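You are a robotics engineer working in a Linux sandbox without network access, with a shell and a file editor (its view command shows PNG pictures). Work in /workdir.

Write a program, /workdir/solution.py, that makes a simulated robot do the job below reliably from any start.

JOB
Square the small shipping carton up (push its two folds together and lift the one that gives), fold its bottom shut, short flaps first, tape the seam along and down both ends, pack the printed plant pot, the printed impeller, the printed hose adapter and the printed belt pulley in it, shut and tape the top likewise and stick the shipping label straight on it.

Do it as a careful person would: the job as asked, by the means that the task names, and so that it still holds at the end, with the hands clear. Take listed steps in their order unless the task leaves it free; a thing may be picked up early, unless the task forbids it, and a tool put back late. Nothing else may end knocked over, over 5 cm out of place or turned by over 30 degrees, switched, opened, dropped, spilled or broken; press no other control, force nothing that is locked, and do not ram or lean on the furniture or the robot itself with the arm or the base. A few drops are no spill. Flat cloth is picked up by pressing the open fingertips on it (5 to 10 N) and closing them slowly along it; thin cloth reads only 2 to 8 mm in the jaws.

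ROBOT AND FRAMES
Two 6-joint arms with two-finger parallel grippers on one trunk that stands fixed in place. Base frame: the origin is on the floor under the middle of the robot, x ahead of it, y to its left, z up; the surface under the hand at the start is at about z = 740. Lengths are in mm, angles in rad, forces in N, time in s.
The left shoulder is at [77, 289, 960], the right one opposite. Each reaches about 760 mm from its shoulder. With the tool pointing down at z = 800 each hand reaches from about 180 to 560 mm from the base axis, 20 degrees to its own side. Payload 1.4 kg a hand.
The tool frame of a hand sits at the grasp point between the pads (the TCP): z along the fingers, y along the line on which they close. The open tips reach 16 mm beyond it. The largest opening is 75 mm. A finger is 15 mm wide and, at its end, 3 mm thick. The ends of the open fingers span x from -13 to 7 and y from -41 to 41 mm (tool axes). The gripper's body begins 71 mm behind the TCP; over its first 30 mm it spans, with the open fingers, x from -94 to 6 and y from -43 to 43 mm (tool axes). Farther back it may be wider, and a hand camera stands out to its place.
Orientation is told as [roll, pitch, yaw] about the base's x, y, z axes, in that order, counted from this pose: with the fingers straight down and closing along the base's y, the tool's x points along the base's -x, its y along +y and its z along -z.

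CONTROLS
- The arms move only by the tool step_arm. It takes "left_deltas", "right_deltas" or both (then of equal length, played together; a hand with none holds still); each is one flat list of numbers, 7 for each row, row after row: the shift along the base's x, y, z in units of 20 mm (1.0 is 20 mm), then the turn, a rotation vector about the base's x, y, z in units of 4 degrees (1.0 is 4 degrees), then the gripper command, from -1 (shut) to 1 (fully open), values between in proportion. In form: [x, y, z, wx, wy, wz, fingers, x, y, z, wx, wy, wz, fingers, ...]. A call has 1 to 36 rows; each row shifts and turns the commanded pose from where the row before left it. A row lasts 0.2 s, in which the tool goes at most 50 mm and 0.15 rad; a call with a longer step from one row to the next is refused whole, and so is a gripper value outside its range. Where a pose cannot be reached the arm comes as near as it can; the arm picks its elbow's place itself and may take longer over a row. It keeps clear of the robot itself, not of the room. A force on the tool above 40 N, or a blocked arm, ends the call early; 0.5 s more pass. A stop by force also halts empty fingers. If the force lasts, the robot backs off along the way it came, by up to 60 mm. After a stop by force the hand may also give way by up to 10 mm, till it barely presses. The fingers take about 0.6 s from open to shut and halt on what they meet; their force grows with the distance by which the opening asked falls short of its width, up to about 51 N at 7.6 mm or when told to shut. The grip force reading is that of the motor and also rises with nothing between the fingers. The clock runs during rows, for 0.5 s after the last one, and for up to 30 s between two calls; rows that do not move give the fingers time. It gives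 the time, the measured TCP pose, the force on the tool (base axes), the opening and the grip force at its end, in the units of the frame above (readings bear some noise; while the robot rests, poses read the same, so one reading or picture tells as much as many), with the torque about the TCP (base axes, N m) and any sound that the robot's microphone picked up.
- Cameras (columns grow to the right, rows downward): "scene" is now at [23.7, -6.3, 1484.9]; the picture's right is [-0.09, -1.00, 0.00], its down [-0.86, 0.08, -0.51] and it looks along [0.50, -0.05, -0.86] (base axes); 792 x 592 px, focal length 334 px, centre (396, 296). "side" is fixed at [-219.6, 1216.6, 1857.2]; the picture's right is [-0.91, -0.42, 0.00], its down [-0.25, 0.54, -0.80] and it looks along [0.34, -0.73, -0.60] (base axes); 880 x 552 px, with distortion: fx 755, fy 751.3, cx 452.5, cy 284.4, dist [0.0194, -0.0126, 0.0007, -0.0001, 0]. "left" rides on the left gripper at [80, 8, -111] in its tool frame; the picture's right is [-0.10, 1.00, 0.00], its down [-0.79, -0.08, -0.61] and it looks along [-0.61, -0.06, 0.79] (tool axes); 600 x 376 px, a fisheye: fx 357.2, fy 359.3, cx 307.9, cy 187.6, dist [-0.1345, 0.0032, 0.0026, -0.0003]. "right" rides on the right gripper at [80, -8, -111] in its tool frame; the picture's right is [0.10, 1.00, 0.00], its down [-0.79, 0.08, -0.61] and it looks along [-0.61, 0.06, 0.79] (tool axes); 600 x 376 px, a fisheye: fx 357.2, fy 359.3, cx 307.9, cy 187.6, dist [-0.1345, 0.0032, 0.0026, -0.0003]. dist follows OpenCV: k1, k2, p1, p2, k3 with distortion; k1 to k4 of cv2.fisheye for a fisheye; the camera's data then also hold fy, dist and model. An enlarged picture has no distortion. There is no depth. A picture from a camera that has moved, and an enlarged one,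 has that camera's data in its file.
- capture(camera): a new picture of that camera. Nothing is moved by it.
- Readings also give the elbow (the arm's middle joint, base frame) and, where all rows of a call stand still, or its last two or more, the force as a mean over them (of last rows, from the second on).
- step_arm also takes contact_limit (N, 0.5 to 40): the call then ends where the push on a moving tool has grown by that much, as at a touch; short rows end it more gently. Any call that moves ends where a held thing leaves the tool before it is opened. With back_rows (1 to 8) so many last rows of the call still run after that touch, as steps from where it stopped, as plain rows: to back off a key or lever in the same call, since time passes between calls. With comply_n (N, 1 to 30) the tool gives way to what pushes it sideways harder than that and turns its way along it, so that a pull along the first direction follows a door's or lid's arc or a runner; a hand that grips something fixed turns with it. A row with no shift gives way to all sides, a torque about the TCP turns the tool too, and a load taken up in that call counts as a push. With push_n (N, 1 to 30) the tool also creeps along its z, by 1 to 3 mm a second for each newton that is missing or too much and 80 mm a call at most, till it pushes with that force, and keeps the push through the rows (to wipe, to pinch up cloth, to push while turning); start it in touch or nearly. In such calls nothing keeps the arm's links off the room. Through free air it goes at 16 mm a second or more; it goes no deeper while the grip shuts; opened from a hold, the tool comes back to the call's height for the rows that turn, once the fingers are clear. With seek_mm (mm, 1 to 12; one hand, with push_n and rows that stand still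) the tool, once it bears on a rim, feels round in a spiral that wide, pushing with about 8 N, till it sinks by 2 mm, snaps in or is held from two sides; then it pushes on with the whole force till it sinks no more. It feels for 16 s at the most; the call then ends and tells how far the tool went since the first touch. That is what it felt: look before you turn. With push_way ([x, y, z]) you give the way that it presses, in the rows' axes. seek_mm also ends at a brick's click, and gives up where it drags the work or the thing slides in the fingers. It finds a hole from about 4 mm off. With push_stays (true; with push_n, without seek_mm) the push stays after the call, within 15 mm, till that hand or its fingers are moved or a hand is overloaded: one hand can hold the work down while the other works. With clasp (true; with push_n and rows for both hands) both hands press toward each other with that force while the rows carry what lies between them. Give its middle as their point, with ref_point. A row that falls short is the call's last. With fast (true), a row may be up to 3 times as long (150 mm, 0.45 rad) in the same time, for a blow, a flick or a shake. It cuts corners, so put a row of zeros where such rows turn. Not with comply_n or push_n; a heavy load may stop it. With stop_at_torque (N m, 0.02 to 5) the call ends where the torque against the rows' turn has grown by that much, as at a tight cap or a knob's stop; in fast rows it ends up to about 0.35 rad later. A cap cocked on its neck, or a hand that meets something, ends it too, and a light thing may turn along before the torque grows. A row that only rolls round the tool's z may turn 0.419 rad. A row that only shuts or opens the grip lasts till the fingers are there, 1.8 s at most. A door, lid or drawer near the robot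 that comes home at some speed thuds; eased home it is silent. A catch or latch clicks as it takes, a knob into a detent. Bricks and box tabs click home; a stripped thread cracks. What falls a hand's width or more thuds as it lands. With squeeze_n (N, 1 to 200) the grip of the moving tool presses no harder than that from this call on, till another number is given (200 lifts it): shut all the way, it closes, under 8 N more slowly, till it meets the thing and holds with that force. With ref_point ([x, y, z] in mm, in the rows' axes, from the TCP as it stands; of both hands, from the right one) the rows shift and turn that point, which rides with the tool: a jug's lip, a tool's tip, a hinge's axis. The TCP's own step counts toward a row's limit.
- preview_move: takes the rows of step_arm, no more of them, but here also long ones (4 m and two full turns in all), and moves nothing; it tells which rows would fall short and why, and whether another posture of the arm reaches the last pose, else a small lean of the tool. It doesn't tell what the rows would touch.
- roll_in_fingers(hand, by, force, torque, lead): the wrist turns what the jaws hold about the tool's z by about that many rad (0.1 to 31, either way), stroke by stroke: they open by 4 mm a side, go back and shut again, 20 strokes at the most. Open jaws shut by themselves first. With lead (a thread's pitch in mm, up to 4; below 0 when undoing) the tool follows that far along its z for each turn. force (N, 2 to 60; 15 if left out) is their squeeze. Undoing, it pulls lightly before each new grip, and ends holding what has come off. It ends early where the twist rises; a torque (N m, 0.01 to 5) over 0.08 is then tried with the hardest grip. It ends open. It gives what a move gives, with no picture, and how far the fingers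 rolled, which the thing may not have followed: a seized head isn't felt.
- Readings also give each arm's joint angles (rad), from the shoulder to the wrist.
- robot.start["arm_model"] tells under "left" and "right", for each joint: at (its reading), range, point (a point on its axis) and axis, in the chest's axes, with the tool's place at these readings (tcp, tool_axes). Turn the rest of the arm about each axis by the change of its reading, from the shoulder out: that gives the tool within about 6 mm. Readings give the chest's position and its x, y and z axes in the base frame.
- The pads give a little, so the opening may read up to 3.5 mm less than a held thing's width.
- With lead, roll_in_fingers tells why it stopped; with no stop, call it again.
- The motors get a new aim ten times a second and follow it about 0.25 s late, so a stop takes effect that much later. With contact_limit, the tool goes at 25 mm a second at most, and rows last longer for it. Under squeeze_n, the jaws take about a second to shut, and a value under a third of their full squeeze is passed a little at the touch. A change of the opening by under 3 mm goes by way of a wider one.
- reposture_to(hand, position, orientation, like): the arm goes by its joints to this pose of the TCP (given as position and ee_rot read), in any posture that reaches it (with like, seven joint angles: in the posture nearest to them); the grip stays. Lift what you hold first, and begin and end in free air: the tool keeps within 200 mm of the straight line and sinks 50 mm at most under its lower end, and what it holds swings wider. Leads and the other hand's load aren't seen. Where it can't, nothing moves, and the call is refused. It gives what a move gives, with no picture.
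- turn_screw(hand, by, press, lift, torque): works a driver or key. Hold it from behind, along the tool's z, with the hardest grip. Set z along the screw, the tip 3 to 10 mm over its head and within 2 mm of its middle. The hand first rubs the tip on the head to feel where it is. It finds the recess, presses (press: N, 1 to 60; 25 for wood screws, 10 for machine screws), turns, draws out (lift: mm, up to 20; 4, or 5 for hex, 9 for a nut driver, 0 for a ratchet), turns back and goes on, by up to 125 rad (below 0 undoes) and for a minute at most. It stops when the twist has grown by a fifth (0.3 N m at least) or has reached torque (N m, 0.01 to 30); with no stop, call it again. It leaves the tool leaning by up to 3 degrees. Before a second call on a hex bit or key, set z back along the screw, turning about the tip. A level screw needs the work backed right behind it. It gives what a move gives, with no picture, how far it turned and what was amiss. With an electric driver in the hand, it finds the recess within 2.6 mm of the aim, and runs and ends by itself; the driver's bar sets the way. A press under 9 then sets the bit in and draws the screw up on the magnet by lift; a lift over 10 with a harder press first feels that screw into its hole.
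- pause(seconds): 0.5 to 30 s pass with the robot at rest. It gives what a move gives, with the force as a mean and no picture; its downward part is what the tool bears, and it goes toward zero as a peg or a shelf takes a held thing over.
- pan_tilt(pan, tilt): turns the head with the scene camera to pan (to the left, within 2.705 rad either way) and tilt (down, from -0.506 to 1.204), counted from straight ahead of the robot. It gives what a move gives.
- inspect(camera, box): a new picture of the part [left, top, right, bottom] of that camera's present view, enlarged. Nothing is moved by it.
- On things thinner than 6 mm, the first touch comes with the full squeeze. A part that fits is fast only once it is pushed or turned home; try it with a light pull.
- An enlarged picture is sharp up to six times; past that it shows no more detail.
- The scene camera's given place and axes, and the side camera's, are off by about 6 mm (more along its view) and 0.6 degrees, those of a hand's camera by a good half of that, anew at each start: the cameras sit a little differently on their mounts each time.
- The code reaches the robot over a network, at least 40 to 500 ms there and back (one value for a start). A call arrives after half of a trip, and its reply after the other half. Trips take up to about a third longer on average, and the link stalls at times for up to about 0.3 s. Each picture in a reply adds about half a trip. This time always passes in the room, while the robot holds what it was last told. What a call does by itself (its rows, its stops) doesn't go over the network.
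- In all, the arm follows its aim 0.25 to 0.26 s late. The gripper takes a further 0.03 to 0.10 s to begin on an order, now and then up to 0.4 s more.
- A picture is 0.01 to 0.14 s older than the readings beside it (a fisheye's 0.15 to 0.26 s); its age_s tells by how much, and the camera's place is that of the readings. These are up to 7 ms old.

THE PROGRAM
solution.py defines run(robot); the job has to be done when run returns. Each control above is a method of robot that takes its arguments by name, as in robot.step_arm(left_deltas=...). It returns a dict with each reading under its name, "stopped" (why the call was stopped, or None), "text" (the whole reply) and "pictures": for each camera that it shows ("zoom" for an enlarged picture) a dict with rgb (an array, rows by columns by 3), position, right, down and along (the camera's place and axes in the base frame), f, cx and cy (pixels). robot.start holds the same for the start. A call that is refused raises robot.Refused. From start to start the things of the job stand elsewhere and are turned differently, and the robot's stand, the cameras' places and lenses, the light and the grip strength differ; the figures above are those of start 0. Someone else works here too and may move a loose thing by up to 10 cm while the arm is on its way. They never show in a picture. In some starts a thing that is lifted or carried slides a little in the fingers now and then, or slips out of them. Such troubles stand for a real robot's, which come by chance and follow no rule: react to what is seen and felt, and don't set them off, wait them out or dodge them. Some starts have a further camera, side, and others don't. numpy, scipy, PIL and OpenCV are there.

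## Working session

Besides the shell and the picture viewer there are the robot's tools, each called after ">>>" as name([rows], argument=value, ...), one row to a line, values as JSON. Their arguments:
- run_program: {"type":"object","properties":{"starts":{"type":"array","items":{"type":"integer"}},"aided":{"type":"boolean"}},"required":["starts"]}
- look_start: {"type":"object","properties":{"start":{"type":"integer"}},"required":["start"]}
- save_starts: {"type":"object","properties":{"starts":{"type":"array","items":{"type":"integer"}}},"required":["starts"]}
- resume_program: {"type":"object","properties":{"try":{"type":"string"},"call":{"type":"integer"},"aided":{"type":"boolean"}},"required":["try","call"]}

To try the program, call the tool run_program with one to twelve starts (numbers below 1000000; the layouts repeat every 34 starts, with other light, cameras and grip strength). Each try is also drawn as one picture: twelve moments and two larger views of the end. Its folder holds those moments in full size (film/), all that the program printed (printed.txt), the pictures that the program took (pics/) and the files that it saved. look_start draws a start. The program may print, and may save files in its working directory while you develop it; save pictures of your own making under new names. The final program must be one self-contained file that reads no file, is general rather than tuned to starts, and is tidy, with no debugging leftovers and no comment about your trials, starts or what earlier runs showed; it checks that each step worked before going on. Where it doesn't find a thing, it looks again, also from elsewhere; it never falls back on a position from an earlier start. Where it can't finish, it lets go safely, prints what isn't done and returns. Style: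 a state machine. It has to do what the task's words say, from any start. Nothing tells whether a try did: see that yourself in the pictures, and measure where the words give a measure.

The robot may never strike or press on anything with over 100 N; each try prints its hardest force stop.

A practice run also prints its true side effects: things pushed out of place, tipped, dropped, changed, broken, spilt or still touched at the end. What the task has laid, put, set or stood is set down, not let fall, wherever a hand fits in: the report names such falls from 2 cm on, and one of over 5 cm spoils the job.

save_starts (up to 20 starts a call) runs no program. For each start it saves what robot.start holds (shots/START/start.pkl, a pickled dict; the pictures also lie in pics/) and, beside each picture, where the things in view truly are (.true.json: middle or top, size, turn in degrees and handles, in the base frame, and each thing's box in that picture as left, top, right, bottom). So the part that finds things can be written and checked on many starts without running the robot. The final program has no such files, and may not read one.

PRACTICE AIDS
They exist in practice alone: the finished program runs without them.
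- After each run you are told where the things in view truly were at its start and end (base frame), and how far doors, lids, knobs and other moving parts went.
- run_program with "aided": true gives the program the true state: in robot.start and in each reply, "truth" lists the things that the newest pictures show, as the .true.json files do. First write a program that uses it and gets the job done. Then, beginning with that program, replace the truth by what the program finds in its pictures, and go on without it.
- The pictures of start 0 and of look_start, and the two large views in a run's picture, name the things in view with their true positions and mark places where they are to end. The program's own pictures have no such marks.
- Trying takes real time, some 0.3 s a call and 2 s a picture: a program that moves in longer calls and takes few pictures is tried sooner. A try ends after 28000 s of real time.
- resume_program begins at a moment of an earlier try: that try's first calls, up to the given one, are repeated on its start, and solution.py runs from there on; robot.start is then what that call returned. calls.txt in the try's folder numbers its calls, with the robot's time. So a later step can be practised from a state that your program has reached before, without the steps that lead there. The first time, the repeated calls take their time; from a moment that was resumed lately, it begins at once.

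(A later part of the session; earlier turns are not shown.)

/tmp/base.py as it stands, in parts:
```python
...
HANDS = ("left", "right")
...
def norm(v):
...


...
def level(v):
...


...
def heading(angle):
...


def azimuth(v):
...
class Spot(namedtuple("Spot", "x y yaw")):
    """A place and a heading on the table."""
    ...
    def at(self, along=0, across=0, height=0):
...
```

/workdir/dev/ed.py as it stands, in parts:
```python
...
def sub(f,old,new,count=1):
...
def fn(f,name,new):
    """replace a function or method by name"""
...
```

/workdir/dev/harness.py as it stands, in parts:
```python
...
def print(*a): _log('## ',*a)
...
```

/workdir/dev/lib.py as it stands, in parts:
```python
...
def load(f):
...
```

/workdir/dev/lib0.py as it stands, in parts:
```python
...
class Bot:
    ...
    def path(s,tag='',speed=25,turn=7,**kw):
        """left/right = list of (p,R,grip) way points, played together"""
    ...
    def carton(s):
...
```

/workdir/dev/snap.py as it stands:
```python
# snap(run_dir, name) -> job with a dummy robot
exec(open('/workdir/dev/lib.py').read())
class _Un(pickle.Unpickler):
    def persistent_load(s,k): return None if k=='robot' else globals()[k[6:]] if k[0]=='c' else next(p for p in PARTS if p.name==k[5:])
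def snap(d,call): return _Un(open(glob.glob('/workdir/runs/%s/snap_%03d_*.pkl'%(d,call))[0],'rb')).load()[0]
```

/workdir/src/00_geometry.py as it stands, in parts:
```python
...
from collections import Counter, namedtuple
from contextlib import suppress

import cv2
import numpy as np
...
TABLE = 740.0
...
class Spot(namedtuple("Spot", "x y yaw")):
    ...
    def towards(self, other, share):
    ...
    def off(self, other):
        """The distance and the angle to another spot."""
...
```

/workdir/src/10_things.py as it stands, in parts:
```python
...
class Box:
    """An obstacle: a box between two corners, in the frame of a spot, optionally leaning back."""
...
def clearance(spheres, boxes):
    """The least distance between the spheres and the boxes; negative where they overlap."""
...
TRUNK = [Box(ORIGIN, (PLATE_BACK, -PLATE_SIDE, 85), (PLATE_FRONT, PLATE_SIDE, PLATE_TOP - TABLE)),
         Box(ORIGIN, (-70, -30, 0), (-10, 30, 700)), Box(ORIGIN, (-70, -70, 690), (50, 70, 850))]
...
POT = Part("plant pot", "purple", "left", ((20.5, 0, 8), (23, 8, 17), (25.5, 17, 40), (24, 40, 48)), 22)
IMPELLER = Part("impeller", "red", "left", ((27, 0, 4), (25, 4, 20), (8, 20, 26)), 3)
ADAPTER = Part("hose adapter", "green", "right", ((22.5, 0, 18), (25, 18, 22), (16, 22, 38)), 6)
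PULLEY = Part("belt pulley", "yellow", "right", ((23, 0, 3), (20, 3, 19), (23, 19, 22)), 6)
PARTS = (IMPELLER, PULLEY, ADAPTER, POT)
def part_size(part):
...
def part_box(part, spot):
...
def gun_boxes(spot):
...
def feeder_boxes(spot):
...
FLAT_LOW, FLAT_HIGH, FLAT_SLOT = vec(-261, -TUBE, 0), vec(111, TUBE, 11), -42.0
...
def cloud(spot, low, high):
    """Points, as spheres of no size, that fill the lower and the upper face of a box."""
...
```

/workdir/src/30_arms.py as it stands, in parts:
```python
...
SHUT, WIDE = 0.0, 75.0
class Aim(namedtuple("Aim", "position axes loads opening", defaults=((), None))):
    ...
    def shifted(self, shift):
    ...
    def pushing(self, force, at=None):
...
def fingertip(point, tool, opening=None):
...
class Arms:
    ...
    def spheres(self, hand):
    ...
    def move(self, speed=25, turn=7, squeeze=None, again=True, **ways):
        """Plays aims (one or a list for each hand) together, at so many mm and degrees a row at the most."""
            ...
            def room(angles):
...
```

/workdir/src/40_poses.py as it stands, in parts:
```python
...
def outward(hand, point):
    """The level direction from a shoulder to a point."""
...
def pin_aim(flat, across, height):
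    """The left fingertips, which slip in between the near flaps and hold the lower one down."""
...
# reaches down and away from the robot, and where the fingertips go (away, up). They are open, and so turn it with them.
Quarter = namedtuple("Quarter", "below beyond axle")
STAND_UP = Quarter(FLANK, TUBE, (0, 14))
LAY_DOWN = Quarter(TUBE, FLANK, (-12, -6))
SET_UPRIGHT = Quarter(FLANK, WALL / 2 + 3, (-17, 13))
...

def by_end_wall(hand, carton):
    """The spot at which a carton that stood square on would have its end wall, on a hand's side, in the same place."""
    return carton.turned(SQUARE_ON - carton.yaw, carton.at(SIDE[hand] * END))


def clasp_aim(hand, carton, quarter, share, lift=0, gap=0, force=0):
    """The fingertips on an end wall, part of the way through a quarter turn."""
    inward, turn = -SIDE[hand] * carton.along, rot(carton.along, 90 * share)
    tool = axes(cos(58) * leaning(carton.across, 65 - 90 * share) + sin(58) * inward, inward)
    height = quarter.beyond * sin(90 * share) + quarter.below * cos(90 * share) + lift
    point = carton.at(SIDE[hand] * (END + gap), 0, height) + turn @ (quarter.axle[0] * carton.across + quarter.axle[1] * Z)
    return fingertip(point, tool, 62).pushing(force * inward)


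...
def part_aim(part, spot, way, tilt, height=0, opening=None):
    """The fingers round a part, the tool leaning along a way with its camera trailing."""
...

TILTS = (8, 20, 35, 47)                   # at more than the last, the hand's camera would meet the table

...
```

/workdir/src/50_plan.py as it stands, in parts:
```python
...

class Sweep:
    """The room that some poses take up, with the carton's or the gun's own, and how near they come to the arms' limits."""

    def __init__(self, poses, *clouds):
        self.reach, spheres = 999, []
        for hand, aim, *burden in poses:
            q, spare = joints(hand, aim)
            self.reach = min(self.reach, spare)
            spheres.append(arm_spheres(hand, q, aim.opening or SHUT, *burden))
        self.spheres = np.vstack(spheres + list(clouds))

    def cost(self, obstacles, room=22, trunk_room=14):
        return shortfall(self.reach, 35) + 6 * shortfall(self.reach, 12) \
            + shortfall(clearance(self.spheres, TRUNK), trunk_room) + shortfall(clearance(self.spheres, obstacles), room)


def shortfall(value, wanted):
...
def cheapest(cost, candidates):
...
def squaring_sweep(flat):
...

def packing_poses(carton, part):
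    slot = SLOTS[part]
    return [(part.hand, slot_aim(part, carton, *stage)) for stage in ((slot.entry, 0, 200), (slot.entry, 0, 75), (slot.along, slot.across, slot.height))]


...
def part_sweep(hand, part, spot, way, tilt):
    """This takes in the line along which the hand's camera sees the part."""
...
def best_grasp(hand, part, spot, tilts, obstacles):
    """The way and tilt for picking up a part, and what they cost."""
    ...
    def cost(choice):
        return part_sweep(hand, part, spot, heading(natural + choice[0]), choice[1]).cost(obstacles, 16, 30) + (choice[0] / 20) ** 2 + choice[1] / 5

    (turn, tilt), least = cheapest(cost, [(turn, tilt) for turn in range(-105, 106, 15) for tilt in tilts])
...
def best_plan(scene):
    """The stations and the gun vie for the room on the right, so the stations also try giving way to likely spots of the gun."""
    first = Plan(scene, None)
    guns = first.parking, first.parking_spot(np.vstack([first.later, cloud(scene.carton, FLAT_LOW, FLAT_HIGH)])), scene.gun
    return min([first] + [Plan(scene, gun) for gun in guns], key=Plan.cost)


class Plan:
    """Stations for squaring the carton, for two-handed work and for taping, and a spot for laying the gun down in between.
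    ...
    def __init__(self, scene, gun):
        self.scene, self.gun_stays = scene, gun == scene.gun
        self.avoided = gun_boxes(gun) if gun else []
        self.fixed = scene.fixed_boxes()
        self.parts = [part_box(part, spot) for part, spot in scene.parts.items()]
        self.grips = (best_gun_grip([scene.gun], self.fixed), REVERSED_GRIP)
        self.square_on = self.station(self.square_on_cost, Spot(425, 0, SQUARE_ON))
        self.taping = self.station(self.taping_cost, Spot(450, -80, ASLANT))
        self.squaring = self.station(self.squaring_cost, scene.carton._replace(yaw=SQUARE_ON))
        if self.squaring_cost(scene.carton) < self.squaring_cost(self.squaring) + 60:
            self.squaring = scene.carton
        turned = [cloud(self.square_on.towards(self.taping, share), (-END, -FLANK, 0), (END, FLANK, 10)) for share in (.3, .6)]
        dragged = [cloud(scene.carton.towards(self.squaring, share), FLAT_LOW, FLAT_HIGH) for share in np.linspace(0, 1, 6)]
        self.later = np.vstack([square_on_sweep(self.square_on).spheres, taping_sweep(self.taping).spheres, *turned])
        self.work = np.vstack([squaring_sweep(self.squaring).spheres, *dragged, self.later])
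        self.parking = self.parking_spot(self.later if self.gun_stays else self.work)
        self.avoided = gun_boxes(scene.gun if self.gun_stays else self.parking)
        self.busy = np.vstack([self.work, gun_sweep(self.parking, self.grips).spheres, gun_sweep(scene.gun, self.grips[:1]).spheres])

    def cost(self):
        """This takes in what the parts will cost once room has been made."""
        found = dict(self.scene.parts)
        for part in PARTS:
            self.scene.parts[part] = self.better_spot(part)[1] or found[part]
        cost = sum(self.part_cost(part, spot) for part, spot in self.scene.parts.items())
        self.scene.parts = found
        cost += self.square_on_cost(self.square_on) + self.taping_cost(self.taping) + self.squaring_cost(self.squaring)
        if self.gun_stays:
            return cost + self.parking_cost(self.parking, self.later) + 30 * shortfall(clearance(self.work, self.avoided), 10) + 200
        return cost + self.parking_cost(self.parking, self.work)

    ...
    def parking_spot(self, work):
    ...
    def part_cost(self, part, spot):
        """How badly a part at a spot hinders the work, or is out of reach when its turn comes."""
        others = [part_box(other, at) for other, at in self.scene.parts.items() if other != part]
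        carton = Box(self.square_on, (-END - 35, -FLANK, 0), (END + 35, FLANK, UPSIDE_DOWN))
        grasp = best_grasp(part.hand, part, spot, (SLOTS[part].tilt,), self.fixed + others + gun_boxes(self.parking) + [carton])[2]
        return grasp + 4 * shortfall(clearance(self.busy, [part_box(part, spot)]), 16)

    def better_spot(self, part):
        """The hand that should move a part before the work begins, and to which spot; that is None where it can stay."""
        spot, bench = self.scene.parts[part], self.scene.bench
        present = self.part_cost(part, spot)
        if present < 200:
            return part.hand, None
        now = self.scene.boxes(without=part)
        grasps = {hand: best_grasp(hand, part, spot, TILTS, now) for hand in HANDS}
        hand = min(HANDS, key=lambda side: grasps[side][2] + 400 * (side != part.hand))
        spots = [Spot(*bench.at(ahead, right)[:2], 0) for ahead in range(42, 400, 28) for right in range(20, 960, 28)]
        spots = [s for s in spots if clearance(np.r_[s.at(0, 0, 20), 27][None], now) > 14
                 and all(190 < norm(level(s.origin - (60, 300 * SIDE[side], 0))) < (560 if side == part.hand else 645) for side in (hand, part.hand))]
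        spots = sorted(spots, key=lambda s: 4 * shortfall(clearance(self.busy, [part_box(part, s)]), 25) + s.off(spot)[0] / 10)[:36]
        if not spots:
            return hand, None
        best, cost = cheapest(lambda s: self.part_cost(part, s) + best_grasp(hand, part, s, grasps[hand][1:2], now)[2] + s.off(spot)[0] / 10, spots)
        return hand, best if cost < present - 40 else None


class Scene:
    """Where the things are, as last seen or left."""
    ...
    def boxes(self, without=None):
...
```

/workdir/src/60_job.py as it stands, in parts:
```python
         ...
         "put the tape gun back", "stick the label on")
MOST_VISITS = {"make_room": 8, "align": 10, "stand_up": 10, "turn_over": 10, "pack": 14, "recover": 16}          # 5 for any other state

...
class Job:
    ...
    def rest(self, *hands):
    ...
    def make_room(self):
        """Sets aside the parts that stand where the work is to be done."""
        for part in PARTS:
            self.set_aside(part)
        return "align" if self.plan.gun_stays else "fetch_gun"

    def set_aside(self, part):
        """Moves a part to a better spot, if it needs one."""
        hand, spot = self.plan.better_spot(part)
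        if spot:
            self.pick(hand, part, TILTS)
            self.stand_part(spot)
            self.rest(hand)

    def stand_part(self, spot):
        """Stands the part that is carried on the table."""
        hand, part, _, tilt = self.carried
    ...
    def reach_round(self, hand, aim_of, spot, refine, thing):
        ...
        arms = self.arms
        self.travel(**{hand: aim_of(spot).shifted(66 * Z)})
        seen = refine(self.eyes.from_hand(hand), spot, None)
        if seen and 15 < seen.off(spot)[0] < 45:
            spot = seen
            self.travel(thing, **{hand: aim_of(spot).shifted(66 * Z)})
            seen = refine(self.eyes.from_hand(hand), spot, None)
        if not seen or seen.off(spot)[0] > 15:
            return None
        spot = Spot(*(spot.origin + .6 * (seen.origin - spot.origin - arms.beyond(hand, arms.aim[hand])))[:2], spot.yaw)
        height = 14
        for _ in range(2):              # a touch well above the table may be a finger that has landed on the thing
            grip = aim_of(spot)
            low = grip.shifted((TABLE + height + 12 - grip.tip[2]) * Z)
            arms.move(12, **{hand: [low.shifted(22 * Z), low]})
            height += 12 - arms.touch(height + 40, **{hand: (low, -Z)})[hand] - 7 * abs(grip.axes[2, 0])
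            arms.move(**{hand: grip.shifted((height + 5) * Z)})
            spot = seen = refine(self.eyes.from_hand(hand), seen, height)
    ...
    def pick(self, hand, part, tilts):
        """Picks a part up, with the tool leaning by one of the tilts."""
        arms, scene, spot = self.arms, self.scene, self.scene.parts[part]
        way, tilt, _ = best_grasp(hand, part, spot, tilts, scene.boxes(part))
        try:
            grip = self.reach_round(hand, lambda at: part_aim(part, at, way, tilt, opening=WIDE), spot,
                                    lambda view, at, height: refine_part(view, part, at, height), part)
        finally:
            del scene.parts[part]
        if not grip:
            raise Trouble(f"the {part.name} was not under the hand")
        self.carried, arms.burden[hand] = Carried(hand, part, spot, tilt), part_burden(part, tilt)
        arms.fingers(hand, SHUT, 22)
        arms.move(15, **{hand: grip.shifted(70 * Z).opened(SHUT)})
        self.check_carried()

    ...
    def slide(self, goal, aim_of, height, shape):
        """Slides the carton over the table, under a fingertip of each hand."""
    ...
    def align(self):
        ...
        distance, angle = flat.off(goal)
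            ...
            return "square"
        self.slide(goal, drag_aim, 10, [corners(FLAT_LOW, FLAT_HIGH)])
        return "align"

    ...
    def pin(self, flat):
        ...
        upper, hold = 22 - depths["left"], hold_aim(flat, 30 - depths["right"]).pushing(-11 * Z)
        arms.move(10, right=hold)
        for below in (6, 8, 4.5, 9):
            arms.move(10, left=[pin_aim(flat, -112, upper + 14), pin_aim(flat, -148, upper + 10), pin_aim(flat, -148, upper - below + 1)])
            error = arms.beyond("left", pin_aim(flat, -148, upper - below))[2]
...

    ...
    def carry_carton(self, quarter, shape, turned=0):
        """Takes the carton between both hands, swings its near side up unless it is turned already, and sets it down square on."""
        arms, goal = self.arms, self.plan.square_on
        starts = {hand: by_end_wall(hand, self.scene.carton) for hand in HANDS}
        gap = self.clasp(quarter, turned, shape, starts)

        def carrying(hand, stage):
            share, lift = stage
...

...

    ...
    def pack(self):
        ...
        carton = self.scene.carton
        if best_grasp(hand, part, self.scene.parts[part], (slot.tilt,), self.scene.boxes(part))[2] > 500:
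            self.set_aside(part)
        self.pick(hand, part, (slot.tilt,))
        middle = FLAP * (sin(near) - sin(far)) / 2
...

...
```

View /workdir/view/a.png

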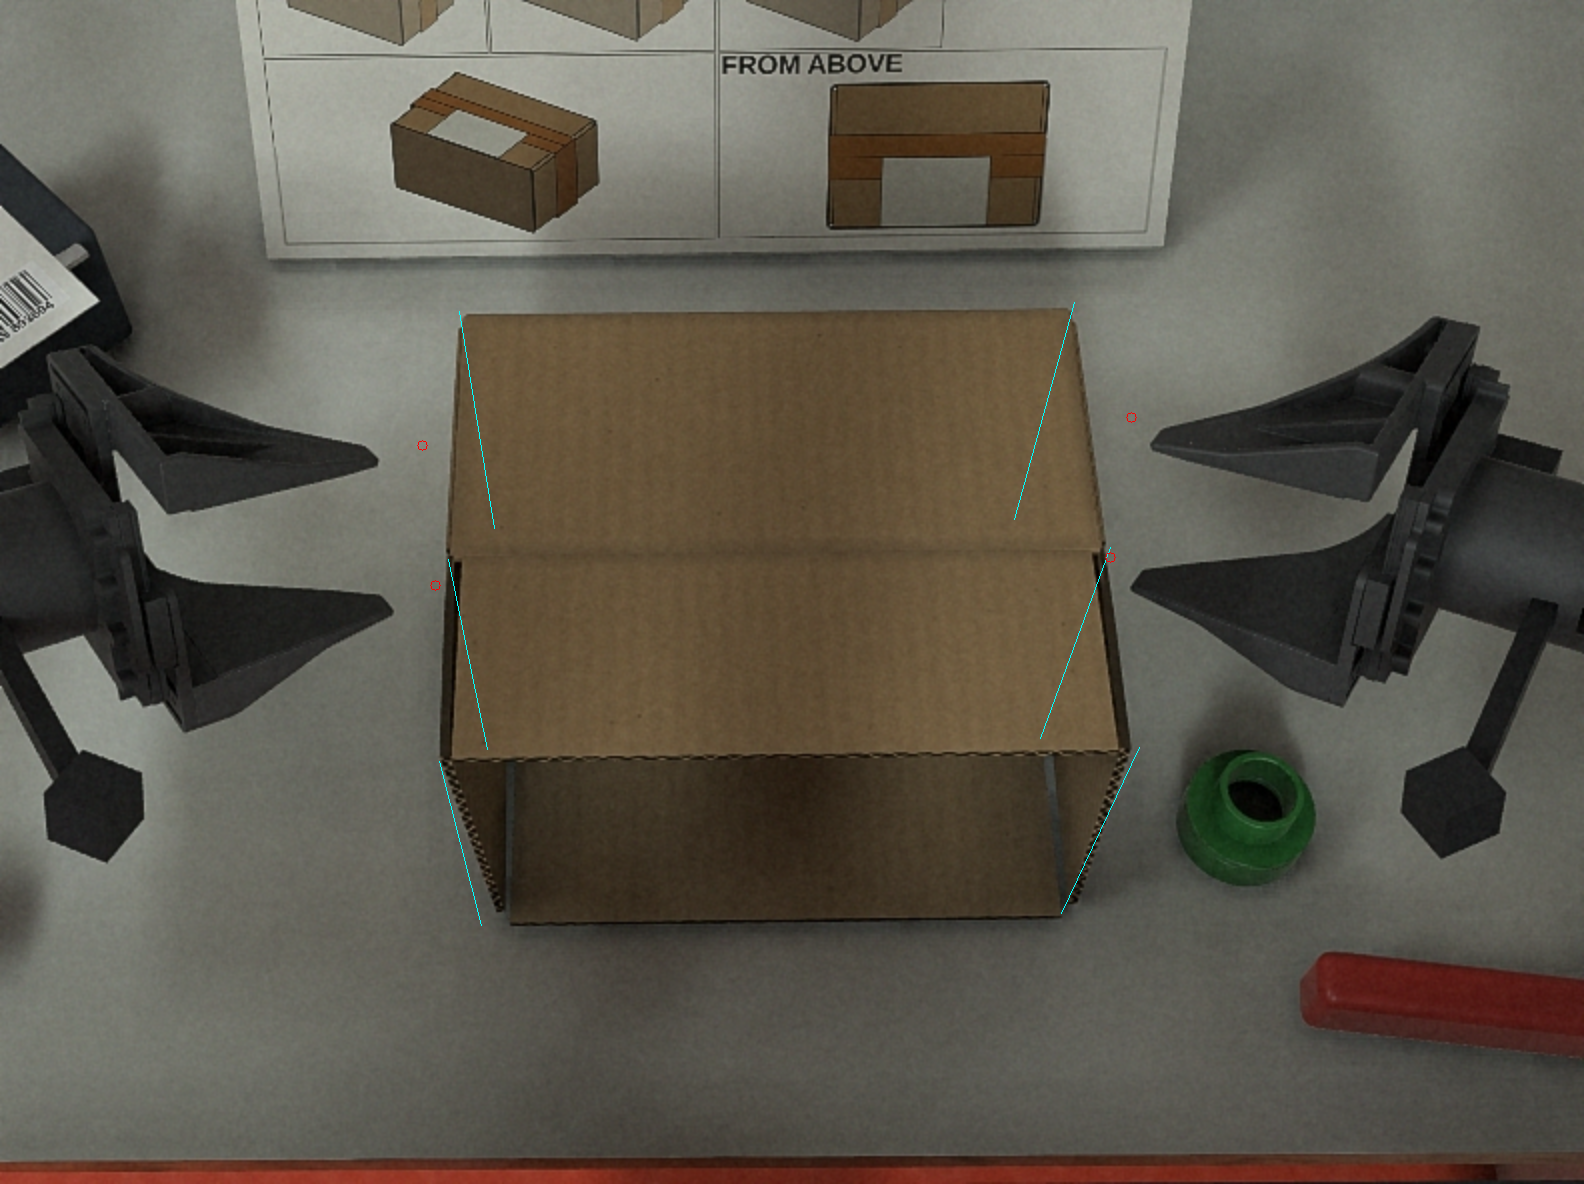

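```bash
cd /workdir && cat > /tmp/t.py <<'E'
exec(open('/workdir/dev/snap.py').read())
fl=Spot(413,92,89)
for a in (-148,-142,-136): 
    s=Sweep([('left',pin_aim(fl,a,28))]); print(a,clearance(s.spheres,TRUNK),s.reach)
j=snap('122_start35',8); sc=j.scene; sp=sc.parts[IMPELLER]; print(sp,sc.feeder, j.plan.part_cost(IMPELLER,sp),clearance(j.plan.busy,[part_box(IMPELLER,sp)]))
ob=sc.boxes(IMPELLER)
for hand in HANDS:
  nat=azimuth(outward(hand,sp.origin)); r=[]
  for turn in range(-180,180,15):
    for tilt in (-20,-10,0,8,20,35,40,47):
        s=part_sweep(hand,IMPELLER,sp,heading(nat+turn),tilt); r.append((s.cost(ob,16,30),turn,tilt,s.reach,clearance(s.spheres,TRUNK),clearance(s.spheres,ob)))
  for x in sorted(r)[:8]: print(hand,np.round(x))
E
python3 /tmp/t.py; sed -n 8,26p runs/122_start35/log.txt | cut -c1-200; cat dev/why2.py; python3 dev/mont.py view/a.png 2 1 $(ls runs/122_start35/pics/0[12]*_zoom.png | head -2) runs/122_start35/film/0[56]*.png
```

```text
-148 -12.985837615081294 100.92366631878784
-142 -7.0135714670228 102.42332283358957
-136 -1.3576813527098075 104.04932713962607
Spot(x=258.0940397920316, y=299.572821094288, yaw=0) Spot(x=387.9832667558405, y=302.0547202885151, yaw=-161.22893224686365) 815.7738704055286 65.63063840302253
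left [ 431. -105.  -20.   80.   17.   -0.]
left [540.  90. -20. 105.  38.  -7.]
left [ 542. -105.  -10.   74.   18.   -4.]
left [556. 105. -10.  74.  19.  -5.]
left [616. 105. -20.  80.  17.  -5.]
left [650. -60.  47.  51.  16.  -5.]
left [652. 120.   0.  36.   9.   2.]
left [ 686. -105.    0.   73.   21.   -9.]
right [776.   0.  47.  47.  34. -12.]
right [861. -15.  47.  42.   7.  -2.]
right [1217.   15.   47.   42.   38.  -19.]
right [1274.    0.   40.   19.   39.  -16.]
right [1406.  -15.   40.   15.    9.   -8.]
right [1450.   30.   47.   27.   38.  -21.]
right [1675.   15.   40.   15.   39.  -20.]
right [2580.   45.   47.    2.   40.  -14.]
== make_room call 8
##  make_room: something stands where the hand is to go
== recover call 8
#10 29s let_go:103 tra |l 395,300,1218 e1,0,-2 F1,-2,0 w0.0
   > resync left 1,0,-2 -> 1,0,-2 time_s: 29.8 left_position: [379.1, 300.1, 1222.0] left_ee_r
#12 30s let_go:103 tra |r 393,-300,1219 e0,0,-1 F0,1,0 w0.0
   > resync right 0,0,-1 -> 0,0,-1 time_s: 31.8 left_position: [379.1, 300.1, 1222.0] left_ee_r
#14 32s let_go:109 tra |l 395,300,1218 e1,0,-2 F0,0,0 w0.0 |r 394,-300,1219 e0,0,-1 F-1,0,-1 w0.0
== make_room call 15
#16 37s reach_roun:247 tra |l 265,296,810 e2,1,1 F1,3,3 w75.0
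   > refine_part #18 impeller 256,305,0 from 258,304,0 | 262,307,753 y165.0 t0
   ! stopped in row 4 (left hand): the force on the tool passed its limit at 40 N (the readings are from after the stop); the commanded pose is now the measured one
#19 40s reach_roun:260 rea |l 269,298,788 e0,0,0 F0,2,-2 w75.0
##  make_room: the move ended early: stopped in row 4 (left hand): the force on the tool passed its limit at 40 N (the readings are from after the stop); the commanded pose is now the measured one
== recover call 19
#21 44s draw_back:122 dra |l 264,305,839 e-1,0,-1 F0,-1,-1 w75.0
#22 48s let_go:103 tra |l 396,301,1216 e2,1,-4 F0,3,-5 w75.0
   > resync left 2,1,-4 -> 2,1,-3 time_s: 49.0 left_position: [380.1, 300.7, 1220.9] left_ee_r
#24 50s let_go:103 tra |r 394,-300,1219 e0,0,-1 F0,-1,-1 w0.0
exec(open('/workdir/dev/why.py').read().split("if __name__=='__main__':\n  for n,sc in scenes():\n    if len")[0])
from multiprocessing import Pool
def one(a):
    n,sc=a; pl=best_plan(sc); o=''
    for nm,f,s in (('sq',squaring_sweep,pl.squaring),('on',square_on_sweep,pl.square_on),('tp',taping_sweep,pl.taping)):
        w=why(sc,f,s,pl.fixed,4)
        if w and nm in sys.argv[1]: o+=' %s %s: %s;'%(nm,I(s),w)
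    g=pl.parking; sw=gun_sweep(g,pl.grips)
    if 'pk' in sys.argv[1]:
        o+=' LATE'*pl.gun_stays+' pk %s r%d t%d f%d w%d home%d'%(I(g),sw.reach,clearance(sw.spheres,TRUNK),clearance(sw.spheres,pl.fixed),clearance(pl.work,gun_boxes(g)),clearance(gun_sweep(sc.gun,pl.grips[:1]).spheres,[Box(pl.taping,(-END,-FLANK,0),(END,FLANK,UPRIGHT))]))
    if 'pa' in sys.argv[1]:
        for p in PARTS:
            if p not in sc.parts: continue
            h,s=pl.better_spot(p)
            if s:
                gc=best_grasp(h,p,sc.parts[p],TILTS,sc.boxes(p))[2]; sc.parts[p]=s
                o+=' %s>%s'%(p.name[:3],h[0])+('(g%d)'%gc if gc>150 else '')
        for p in sc.parts:
            c=pl.part_cost(p,sc.parts[p])
            if c>220: o+=' !%s%d@%s'%(p.name[:3],c,I(sc.parts[p][:2]))
    return '%d%s'%(n,o)
S=[s for s in scenes() if len(sys.argv)<3 or str(s[0]) in sys.argv[2:]]
def go(i): return one(S[i])
with Pool(2) as p: print('\n'.join(p.map(go,range(len(S)))))
```

View /workdir/view/a.png

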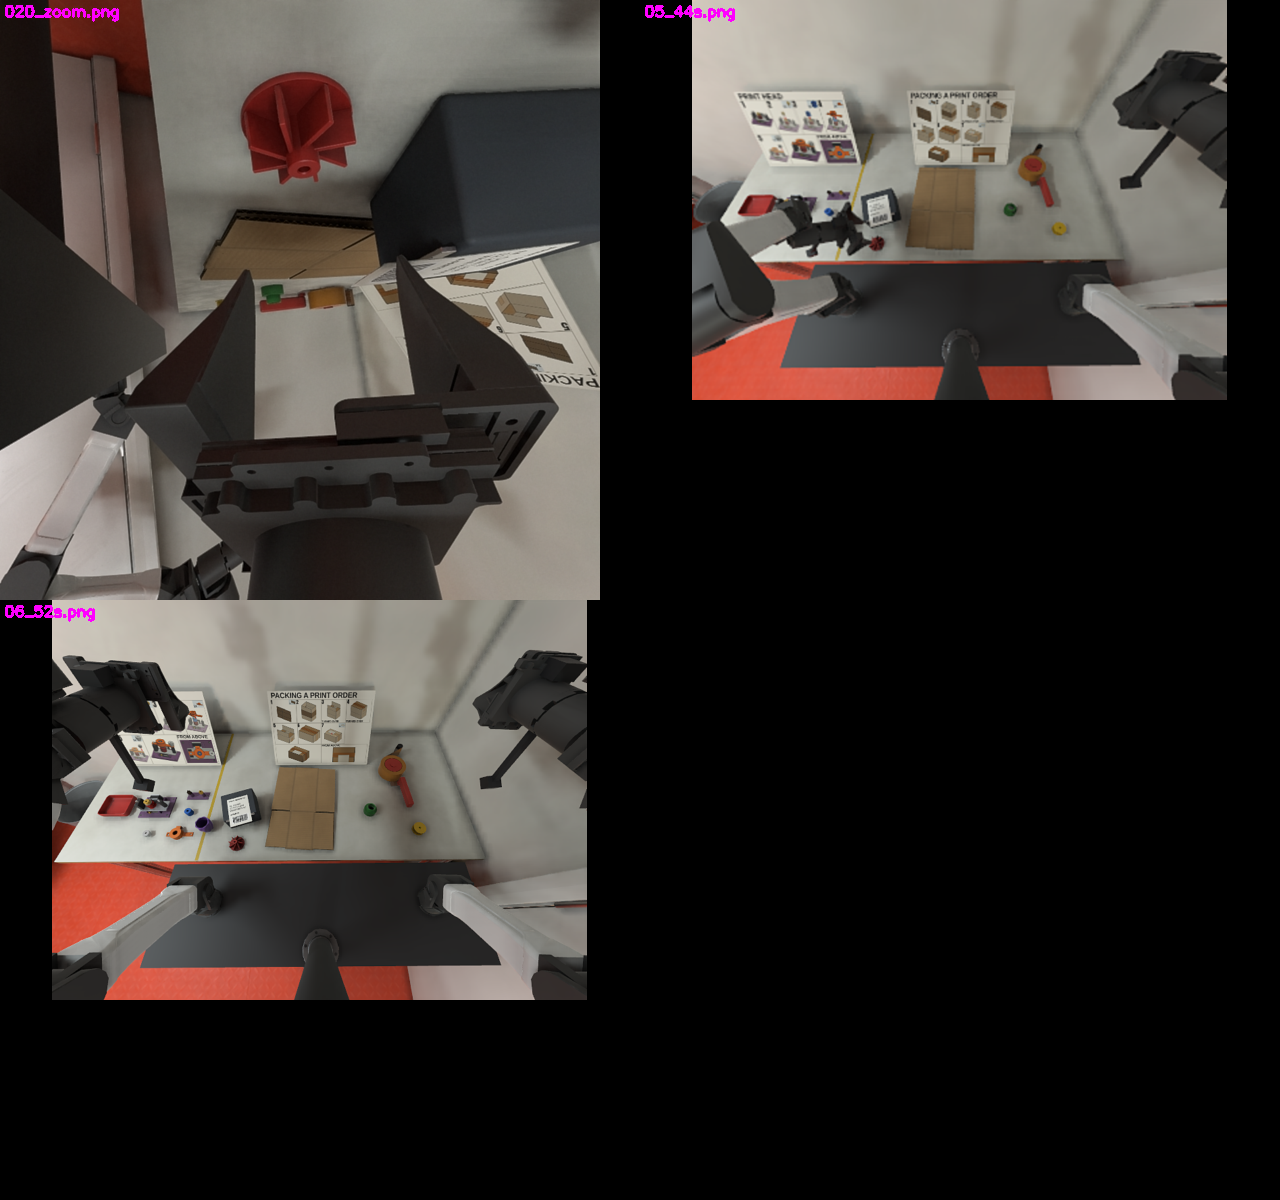

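```bash
cd /workdir && cat > /tmp/e.py <<'E'
import sys; sys.path.insert(0,'/workdir/dev')
from ed import *
# several passes
sub('60_job','''        """Sets aside the parts that stand where the work is to be done."""
        for part in PARTS:
            self.set_aside(part)
        return "align" if self.plan.gun_stays else "fetch_gun"
''','''        """Sets aside the parts that stand where the work is to be done, one at a time."""
        if any(self.set_aside(part) for part in PARTS):
            return "make_room"
        return "align" if self.plan.gun_stays else "fetch_gun"
''')
sub('60_job','''        """Moves a part to a better spot, if it needs one."""''','''        """Moves a part to a better spot if it needs one, and tells whether it did."""''')
sub('60_job','''            self.stand_part(spot)
            self.rest(hand)

''','''            self.stand_part(spot)
            self.rest(hand)
        return bool(spot)

''')
sub('60_job','"make_room": 8','"make_room": 14')
sub('50_plan','''        for part in PARTS:
            self.scene.parts[part] = self.better_spot(part)[1] or found[part]
''','''        for part in 2 * PARTS:
            self.scene.parts[part] = self.better_spot(part)[1] or self.scene.parts[part]
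''')
sub('50_plan','''for other, at in self.scene.parts.items() if other != part]
        carton''','''for other, at in self.scene.parts.items() if PARTS.index(other) > PARTS.index(part)]
        carton''')
sub('50_plan','best if cost < present - 40 else None','best if cost < .8 * present else None')
sub('50_plan','+ choice[1] / 5\n','+ abs(choice[1] - 8) / 5\n')
sub('40_poses','TILTS = (8, 20, 35, 47)                   # at more than the last, the hand\'s camera would meet the table',
 'TILTS = (-28, 8, 20, 35, 47)              # beyond these, the hand or its camera would meet the table')
sub('60_job','''        way, tilt, _ = best_grasp(hand, part, spot, tilts, scene.boxes(part))
''','''        way, tilt, cost = best_grasp(hand, part, spot, tilts, scene.boxes(part))
        opening = WIDE if cost < 250 else 2 * part_size(part)[0] + 11
''')
sub('60_job','part_aim(part, at, way, tilt, opening=WIDE)','part_aim(part, at, way, tilt, 0, opening)')
# drag route
sub('50_plan','''def packing_poses(''','''def dragged(*spots):
    """The room that the flat carton takes up on its way by some spots."""
    return np.vstack([cloud(a.towards(b, share), FLAT_LOW, FLAT_HIGH) for a, b in zip(spots, spots[1:]) for share in np.linspace(0, 1, 7)])


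def drag_route(flat, goal, obstacles):
    """The spots by which the flat carton is slid to a goal. For a wide turn it goes by one where it has room."""
    def cost(by):
        return shortfall(clearance(dragged(flat, by, goal), obstacles), 15) + (flat.off(by)[0] + by.off(goal)[0]) / 10

    if flat.off(goal)[1] < 40:
        return [goal]
    spots = [Spot(x, y, flat.towards(goal, share).yaw) for x in range(300, 460, 25) for y in range(-120, 81, 40) for share in (.35, .6)]
    return [cheapest(cost, spots)[0], goal]


def packing_poses(''')
sub('50_plan','''        dragged = [cloud(scene.carton.towards(self.squaring, share), FLAT_LOW, FLAT_HIGH) for share in np.linspace(0, 1, 6)]
''','''        route = drag_route(scene.carton, self.squaring, self.fixed)
''')
sub('50_plan','squaring_sweep(self.squaring).spheres, *dragged, self.later]','squaring_sweep(self.squaring).spheres, dragged(scene.carton, *route), self.later]')
sub('60_job','''        self.slide(goal, drag_aim, 10,''','''        self.slide(drag_route(flat, goal, self.plan.fixed)[0], drag_aim, 10,''')
# pin near the trunk
sub('60_job','''        arms.move(10, right=hold)
        for below''','''        arms.move(10, right=hold)
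        before = next((a for a in (-148, -143) if clearance(Sweep([("left", pin_aim(flat, a, upper + 10))]).spheres, TRUNK) > -3), -138)
        for below''')
sub('60_job','pin_aim(flat, -148,','pin_aim(flat, before,',0)
# second way of turning
sub('40_poses','''Quarter = namedtuple("Quarter", "below beyond axle")''','''Quarter = namedtuple("Quarter", "below beyond axle opening", defaults=(62,))''')
sub('40_poses','fingertip(point, tool, 62).pushing(force * inward)','fingertip(point, tool, quarter.opening).pushing(force * inward)')
sub('40_poses','''def by_end_wall(''','''def hanging(quarter):
    """The same turn with the fingertips close together on the near side, so that the carton's own weight swings it round."""
    return quarter._replace(axle=(-33, 0), opening=16)


def by_end_wall(''')
sub('60_job','''        arms, goal = self.arms, self.plan.square_on
        starts =''','''        arms, goal = self.arms, self.plan.square_on
        if not turned:
            self.visits[quarter] += 1
            quarter = quarter if self.visits[quarter] % 2 else hanging(quarter)
        starts =''')
E
python3 /tmp/e.py && ./mk none && cat > /tmp/t.py <<'E'
exec(open('/workdir/dev/snap.py').read())
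j=snap('122_start35',8); sc=j.scene; sp=sc.parts[IMPELLER]
ob=sc.boxes(IMPELLER)
for hand in HANDS:
  nat=azimuth(outward(hand,sp.origin)); r=[]
  for turn in range(-120,121,15):
    for tilt in (-35,-28,-20,8,20,35,47):
        a=part_aim(IMPELLER,sp,heading(nat+turn),tilt,0,65); s=Sweep([(hand,a),(hand,a.shifted(70*Z))]); r.append((part_sweep(hand,IMPELLER,sp,heading(nat+turn),tilt).cost(ob,16,30),turn,tilt,s.reach,clearance(s.spheres,TRUNK),clearance(s.spheres,ob)))
  for x in sorted(r)[:5]: print(hand,np.round(x))
r=drag_route(sc.carton,j.plan.squaring,j.plan.fixed); print(r,clearance(dragged(sc.carton,*r),j.plan.fixed),clearance(dragged(sc.carton,r[-1]),j.plan.fixed),clearance(dragged(*r),j.plan.fixed))
for st in (Spot(416,-40,90),Spot(408,20,90),Spot(440,0,90)):
 for q in (STAND_UP,LAY_DOWN,SET_UPRIGHT):
  o=[]
  for qq in (q,hanging(q)):
    s=Sweep([(hand, clasp_aim(hand, st, qq, share, lift, gap)) for hand in HANDS for share, lift, gap in ((0, 0, 22), (.4, 32, 0), (1, 32, 0), (1, -3, 0), (1, 18, 24))]); o+=[s.reach,clearance(s.spheres,TRUNK),(s.spheres[:,2]-s.spheres[:,3]).min()-TABLE]
  print(st[:2],np.round(o))
E
python3 /tmp/t.py; sed -n '/^class Spot/,/^def /p' src/00_geometry.py | head -50
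```

```text
14:31:29
left [372.  90. -28. 118.  43.   1.]
left [390.  90. -35. 133.  43.  -1.]
left [416. -90. -35. 133.  43.  -4.]
left [ 431. -105.  -20.   80.   22.    4.]
left [ 452. -105.  -28.   89.   21.    4.]
right [776.   0.  47.  47.  34.  -8.]
right [861. -15.  47.  42.   7.   1.]
right [1217.   15.   47.   42.   43.  -14.]
right [1450.   30.   47.   27.   42.  -18.]
right [2580.   45.   47.    2.   40.  -14.]
[Spot(x=300, y=40, yaw=145.95588358843523), Spot(x=484, y=-110, yaw=90.0)] 11.09839310601573 -30.385597965425617 16.172808084082366
(416, -40) [25. 64. 27. -2. 63. 28.]
(416, -40) [49. 62. 31. 39. 64. 62.]
(416, -40) [21. 58. 14. -2. 62. 28.]
(408, 20) [39. 66. 27.  1. 62. 28.]
(408, 20) [53. 64. 31. 44. 66. 62.]
(408, 20) [24. 60. 14.  1. 62. 28.]
(440, 0) [39. 62. 27. 30. 65. 28.]
(440, 0) [72. 61. 31. 57. 63. 62.]
(440, 0) [62. 57. 14. 42. 60. 28.]
class Spot(namedtuple("Spot", "x y yaw")):
    """A place and a heading on the table."""

    @property
    def origin(self):
        return vec(self.x, self.y, TABLE)

    @property
    def axes(self):
        c, s = cos(self.yaw), sin(self.yaw)
        return vec([c, -s, 0], [s, c, 0], [0, 0, 1])

    @property
    def along(self):
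        return heading(self.yaw)

    @property
    def across(self):
        """Square to the right of the heading: away from the robot, for a carton whose seam runs to the left."""
        return heading(self.yaw - 90)

    def at(self, along=0, across=0, height=0):
        return self.origin + along * self.along + across * self.across + height * Z

    def put(self, points):
        """Points (or spheres) of a thing's own frame, x along the heading and z up from the table, in the base frame."""
        placed = np.array(points, float)
        placed[..., :3] = self.origin + placed[..., :3] @ self.axes.T
        return placed

    def towards(self, other, share):
        return Spot(self.x + share * (other.x - self.x), self.y + share * (other.y - self.y),
                    self.yaw + share * wrap(other.yaw - self.yaw))

    def turned(self, angle, about):
        return Spot(*(about + rot(Z, angle) @ (self.origin - about))[:2], self.yaw + angle)

    def off(self, other):
        """The distance and the angle to another spot."""
        return math.hypot(other.x - self.x, other.y - self.y), abs(wrap(other.yaw - self.yaw))
```

```bash
cd /workdir && cat > /tmp/t.py <<'E'
exec(open('/workdir/dev/snap.py').read())
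j=snap('122_start35',8); sc=j.scene; sp=sc.parts[IMPELLER]
fb=feeder_boxes(sc.feeder); cart=[Box(sc.carton,*sc.carton_size)]; hand='left'
nat=azimuth(outward(hand,sp.origin)); r=[]
for turn in range(-120,121,15):
    for tilt in (-28,-20,-10,0,8,20,35,47):
        a=part_aim(IMPELLER,sp,heading(nat+turn),tilt,0,65); s=Sweep([(hand,a),(hand,a.shifted(35*Z)),(hand,a.shifted(70*Z))])
        c=[clearance(s.spheres,b) for b in (fb[:1],fb[1:],cart,[part_box(POT,sc.parts[POT])],TRUNK)]
        if s.reach>5: r.append((-min(c[0],c[1]+8,c[2]+5,c[3],c[4]+3),turn,tilt,s.reach,*c))
for x in sorted(r)[:14]: print(np.round(x))
E
python3 /tmp/t.py
```

```text
[ -12. -120.    0.   36.   29.    4.   49.   72.   13.]
[ -12. -105.  -20.   80.   29.    4.   20.  112.   22.]
[ -12. -105.  -28.   89.   29.    4.    7.  112.   21.]
[-11. 120. -10.  56.  13.   4.  75.  38.   8.]
[ -11. -120.  -10.   56.   35.   10.   35.   93.    8.]
[ -9. 120.   0.  36.  12.   1.  76.  43.  13.]
[ -8. 120. -20.  54.  16.   3.  73.  37.   5.]
[  -8. -120.  -20.   54.   35.   11.   20.  112.    5.]
[  -8. -105.  -10.   74.   25.   -0.   36.   93.   23.]
[ -7. 105. -20.  80.   8.  -1.  82.  14.  22.]
[ -7. 105. -28.  89.   8.  -1.  81.  14.  21.]
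[  -7. -120.    8.   11.   24.   -1.   57.   55.   17.]
[ -7.  60.  47.  51.  24.  -1.  40. 106.  14.]
[ -7. 120. -28.  57.  19.   2.  72.  38.   4.]
```

```bash
cd /workdir && sed -i 's/        for p in PARTS:\n            if p not in sc.parts/XX/; s/^        for p in PARTS:$/        for p in 2*PARTS:/' dev/why2.py && time python3 dev/why2.py pa
```

```text
0 imp>l
1 imp>l(g535) bel>r hos>r
2 bel>r hos>r
3 imp>l hos>r
5 imp>l hos>r
6 hos>r
7 bel>r hos>r(g258) !imp7019@581,-79 !pla182535@695,33
8 hos>r
9 hos>r
10 hos>r
11 hos>r
12 hos>r
13 imp>r(g281) hos>r pla>l
14 hos>r
15 bel>r hos>r pla>l
16 imp>l hos>r pla>l
17 imp>l(g257) bel>r hos>r pla>l
18 bel>r hos>r(g420) pla>l
19 pla>l
20 imp>l
21 imp>l hos>r pla>l
22 imp>l hos>r pla>l
23 hos>r
24 bel>r hos>r pla>l
25 imp>l hos>r pla>l
26 imp>l hos>r
27 imp>l hos>r pla>l
28 hos>r
29 imp>l
30 bel>r hos>r pla>l
31 hos>r
32 hos>r
33 imp>l
real	6m25.770s
user	11m38.798s
sys	0m6.206s
```

```bash
cd /workdir && sed -i 's/^TILTS = (-28,/TILTS = (-20,/' src/40_poses.py && ./mk none && cat > dev/pl2.py <<'E'
exec(open('/workdir/dev/lib.py').read())
import time
from multiprocessing import Pool
I=lambda v:','.join('%d'%x for x in v)
def one(f):
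    d=pickle.load(open('/workdir/runs/%s/scene.pkl'%f,'rb')); sc=Scene()
    for k in ('bench','board','feeder','gun','carton'): setattr(sc,k,d[k] and Spot(*d[k]))
    sc.parts={p:Spot(*d['parts'][p.name]) for p in PARTS}
    t=time.time(); pl=best_plan(sc); o='%s %.0fs%s sq %s on %s tp %s pk %s |'%(f,time.time()-t,' LATE'*pl.gun_stays,I(pl.squaring),I(pl.square_on),I(pl.taping),I(pl.parking))
    for _ in range(9):
        for p in PARTS:
            h,s=pl.better_spot(p)
            if s:
                w,tl,gc=best_grasp(h,p,sc.parts[p],TILTS,sc.boxes(p)); sc.parts[p]=s; o+=' %s>%s(t%d g%d)@%s'%(p.name[:3],h[0],tl,gc,I(s[:2])); break
        else: break
    for p in PARTS:
        c=pl.part_cost(p,sc.parts[p])
        if c>200: o+=' !%s%d@%s'%(p.name[:3],c,I(sc.parts[p][:2]))
    return o
with Pool(2) as p: print('\n'.join(p.map(one,sys.argv[1:])))
E
python3 dev/pl2.py 119_start12 122_start47 122_start35 122_start40
```

```text
14:38:51
119_start12 18s sq 484,60,90 on 438,-20,90 tp 476,-60,139 pk 530,-372,-107 | hos>r(t8 g14)@389,-227 !hos2073@389,-227
122_start47 25s sq 462,-70,90 on 408,20,90 tp 446,-80,139 pk 518,-507,-107 | imp>r(t47 g281)@479,182 imp>l(t8 g214)@339,294 hos>r(t8 g5)@339,-377 pla>l(t8 g0)@507,322
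122_start35 26s sq 484,-110,90 on 416,-50,90 tp 446,-80,139 pk 248,-393,-100 | imp>l(t-20 g464)@519,394 bel>r(t8 g0)@406,-445 hos>r(t8 g0)@490,-473
122_start40 19s sq 424,90,90 on 416,-40,90 tp 402,-130,139 pk 248,-384,-100 | bel>r(t8 g2)@408,-445 hos>r(t8 g9)@324,-250
```

```bash
cd /workdir && cat > /tmp/t.py <<'E'
exec(open('/workdir/dev/lib.py').read())
d=pickle.load(open('/workdir/runs/119_start12/scene.pkl','rb')); sc=Scene()
for k in ('bench','board','feeder','gun','carton'): setattr(sc,k,d[k] and Spot(*d[k]))
sc.parts={p:Spot(*d['parts'][p.name]) for p in PARTS}
pl=Plan(sc,Spot(530,-372,-107)); print(pl.parking, sc.bench)
keep=dict(sc.parts)
for p in (ADAPTER,PULLEY):
    sc.parts={}; r=[]
    for x in range(380,700,20):
        for y in range(-500,480,20):
            s=Spot(x,y,0)
            if norm(level(s.origin-(60,-300,0)))<600 and clearance(pl.busy,[part_box(p,s)])>4 and clearance(np.r_[s.at(0,0,20),27][None],pl.fixed+gun_boxes(sc.gun))>8: r.append((pl.part_cost(p,s),x,y))
    print(p.name,[tuple(int(v) for v in x) for x in sorted(r)[:22]])
E
python3 /tmp/t.py
```

```text
Spot(x=530, y=-372, yaw=-107) Spot(x=345.35607498872446, y=492.34961791957124, yaw=0.15615659094687828)
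hose adapter [(1, 380, -340), (1, 400, -340), (1, 420, -360), (1, 420, -340), (2, 400, -360), (10, 440, -340), (10, 380, -360), (112, 420, -380), (130, 400, -380), (147, 380, -320), (168, 440, -360), (236, 380, -380), (328, 380, -300), (354, 400, -320), (354, 420, -320), (355, 440, -320), (384, 420, -400), (482, 440, -380), (513, 400, -400), (602, 440, -400), (623, 460, -340), (802, 380, -400)]
belt pulley [(6, 380, -340), (6, 380, -320), (6, 380, -300), (6, 400, -340), (6, 400, -320), (6, 420, -360), (6, 420, -340), (6, 420, -320), (6, 440, -360), (6, 440, -340), (6, 440, -320), (6, 380, -360), (6, 400, -380), (6, 400, -360), (6, 420, -380), (8, 380, -380), (8, 400, -400), (8, 380, -400), (12, 400, -420), (14, 420, -400), (15, 380, -420), (53, 400, -300)]
```

```bash
cd /workdir && head -20 src/00_geometry.py && cat > /tmp/e.py <<'E'
import sys; sys.path.insert(0,'/workdir/dev')
from ed import *
sub('50_plan','''        for part in 2 * PARTS:
            self.scene.parts[part] = self.better_spot(part)[1] or self.scene.parts[part]
''','''        for move in islice(iter(self.next_move, None), MOST_MOVES):
            self.scene.parts[move.part] = move.spot
''')
sub('50_plan','''class Sweep:''','''Move = namedtuple("Move", "hand part spot")
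MOST_MOVES = 9                          # of parts, to make room


class Sweep:''')
sub('50_plan','''    guns = first.parking, first.parking_spot(np.vstack([first.later, cloud(scene.carton, FLAT_LOW, FLAT_HIGH)])), scene.gun
''','''    guns = {first.parking, first.parking_spot(np.vstack([first.later, cloud(scene.carton, FLAT_LOW, FLAT_HIGH)])), scene.gun}
''')
sub('50_plan','''    def better_spot(self, part):
        """The hand that should move a part before the work begins, and to which spot; that is None where it can stay."""
        spot, bench = self.scene.parts[part], self.scene.bench
        present = self.part_cost(part, spot)
        if present < 200:
            return part.hand, None
        now = self.scene.boxes(without=part)
''','''    def next_move(self):
        """The move that gives some part a better spot, or else frees one for it. None where all can stay."""
        parts, move = self.scene.parts, next(filter(None, map(self.better_spot, PARTS)), None)
        for part, other in permutations(PARTS, 2):
            if not move and part.hand == other.hand and self.part_cost(part, parts[part]) > 600:
                spot = parts.pop(other)
                wanted = self.better_spot(part)
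                parts[other] = spot
                if wanted and wanted.spot.off(spot)[0] < 75:
                    move = self.better_spot(other, [part_box(part, wanted.spot)])
        return move

    def better_spot(self, part, reserved=()):
        """The move of a part that hinders the work or stands in some reserved boxes. None where it can stay."""
        spot, bench = self.scene.parts[part], self.scene.bench
        present = self.part_cost(part, spot) + 400 * len(reserved)
        if present < 200:
            return None
        now = self.scene.boxes(without=part)
''')
sub('50_plan','27][None], now) > 14','27][None], [*now, *reserved]) > 14')
sub('50_plan','''            return hand, None
        best, cost''','''            return None
        best, cost''')
sub('50_plan','return hand, best if cost < .8 * present else None','return Move(hand, part, best) if cost < .8 * present else None')
sub('60_job','''        if any(self.set_aside(part) for part in PARTS):
            return "make_room"
''','''        move = self.visits["make_room", self.top] <= MOST_MOVES and self.plan.next_move()
        if move:
            self.set_aside(move)
            return "make_room"
''')
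fn('60_job','set_aside','''    def set_aside(self, move):
        self.pick(move.hand, move.part, TILTS)
        self.stand_part(move.spot)
        self.rest(move.hand)
''')
sub('60_job','''        if best_grasp(hand, part, self.scene.parts[part], (slot.tilt,), self.scene.boxes(part))[2] > 500:
            self.set_aside(part)
''','''        move = best_grasp(hand, part, self.scene.parts[part], (slot.tilt,), self.scene.boxes(part))[2] > 500 and self.plan.better_spot(part)
        if move:
            self.set_aside(move)
''')
sub('60_job','"make_room": 14','"make_room": MOST_MOVES + 1')
sub('00_geometry','from contextlib import suppress\n','from contextlib import suppress\nfrom itertools import islice, permutations\n')
E
python3 /tmp/e.py; sed -n '/def set_aside/,/def stand_part/p' src/60_job.py; ./mk none; python3 - <<'E'
import re
s=open('/workdir/dev/pl2.py').read()
a=s.index("    for _ in range(9):"); b=s.index("    for p in PARTS:\n        c=")
s=s[:a]+'''    for h,p,s in islice(iter(pl.next_move,None),9):
        w,tl,gc=best_grasp(h,p,sc.parts[p],TILTS,sc.boxes(p)); sc.parts[p]=s; o+=' %s>%s(t%d g%d)@%s'%(p.name[:3],h[0],tl,gc,I(s[:2]))
'''+s[b:]
open('/workdir/dev/pl2.py','w').write(s)
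E
python3 dev/pl2.py 119_start12 122_start47; grep -n better_spot dev/*.py
```

```text
"""Make up a shipping carton, pack four printed parts in it, seal it and label it.

The job is a state machine (class Job). Each state looks before it acts, checks its result and names the next state.
Lengths are in mm and forces in N; angles are in degrees, except joint angles and the robot's own readings.
"""
import math
from collections import Counter, namedtuple
from contextlib import suppress

import cv2
import numpy as np
from scipy.optimize import least_squares, minimize
from scipy.spatial.transform import Rotation

X, Y, Z = np.eye(3)
HANDS = ("left", "right")
SIDE = {"left": 1, "right": -1}
OTHER = {"left": "right", "right": "left"}
TABLE = 740.0

    def set_aside(self, move):
        self.pick(move.hand, move.part, TILTS)
        self.stand_part(move.spot)
        self.rest(move.hand)

    def stand_part(self, spot):
14:40:47
119_start12 18s sq 484,60,90 on 438,-20,90 tp 476,-60,139 pk 530,-372,-107 | hos>r(t8 g14)@389,-227 !hos2073@389,-227
122_start47 24s sq 462,-70,90 on 408,20,90 tp 446,-80,139 pk 518,-507,-107 | imp>r(t47 g281)@479,182 imp>l(t8 g214)@339,294 hos>r(t8 g5)@339,-377 pla>l(t8 g0)@507,322
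dev/top.py:17:        cv2.circle(im,px(sc.parts[p]),25,(150,150,150),1); h,s=pl.better_spot(p)
dev/why2.py:14:            h,s=pl.better_spot(p)
```

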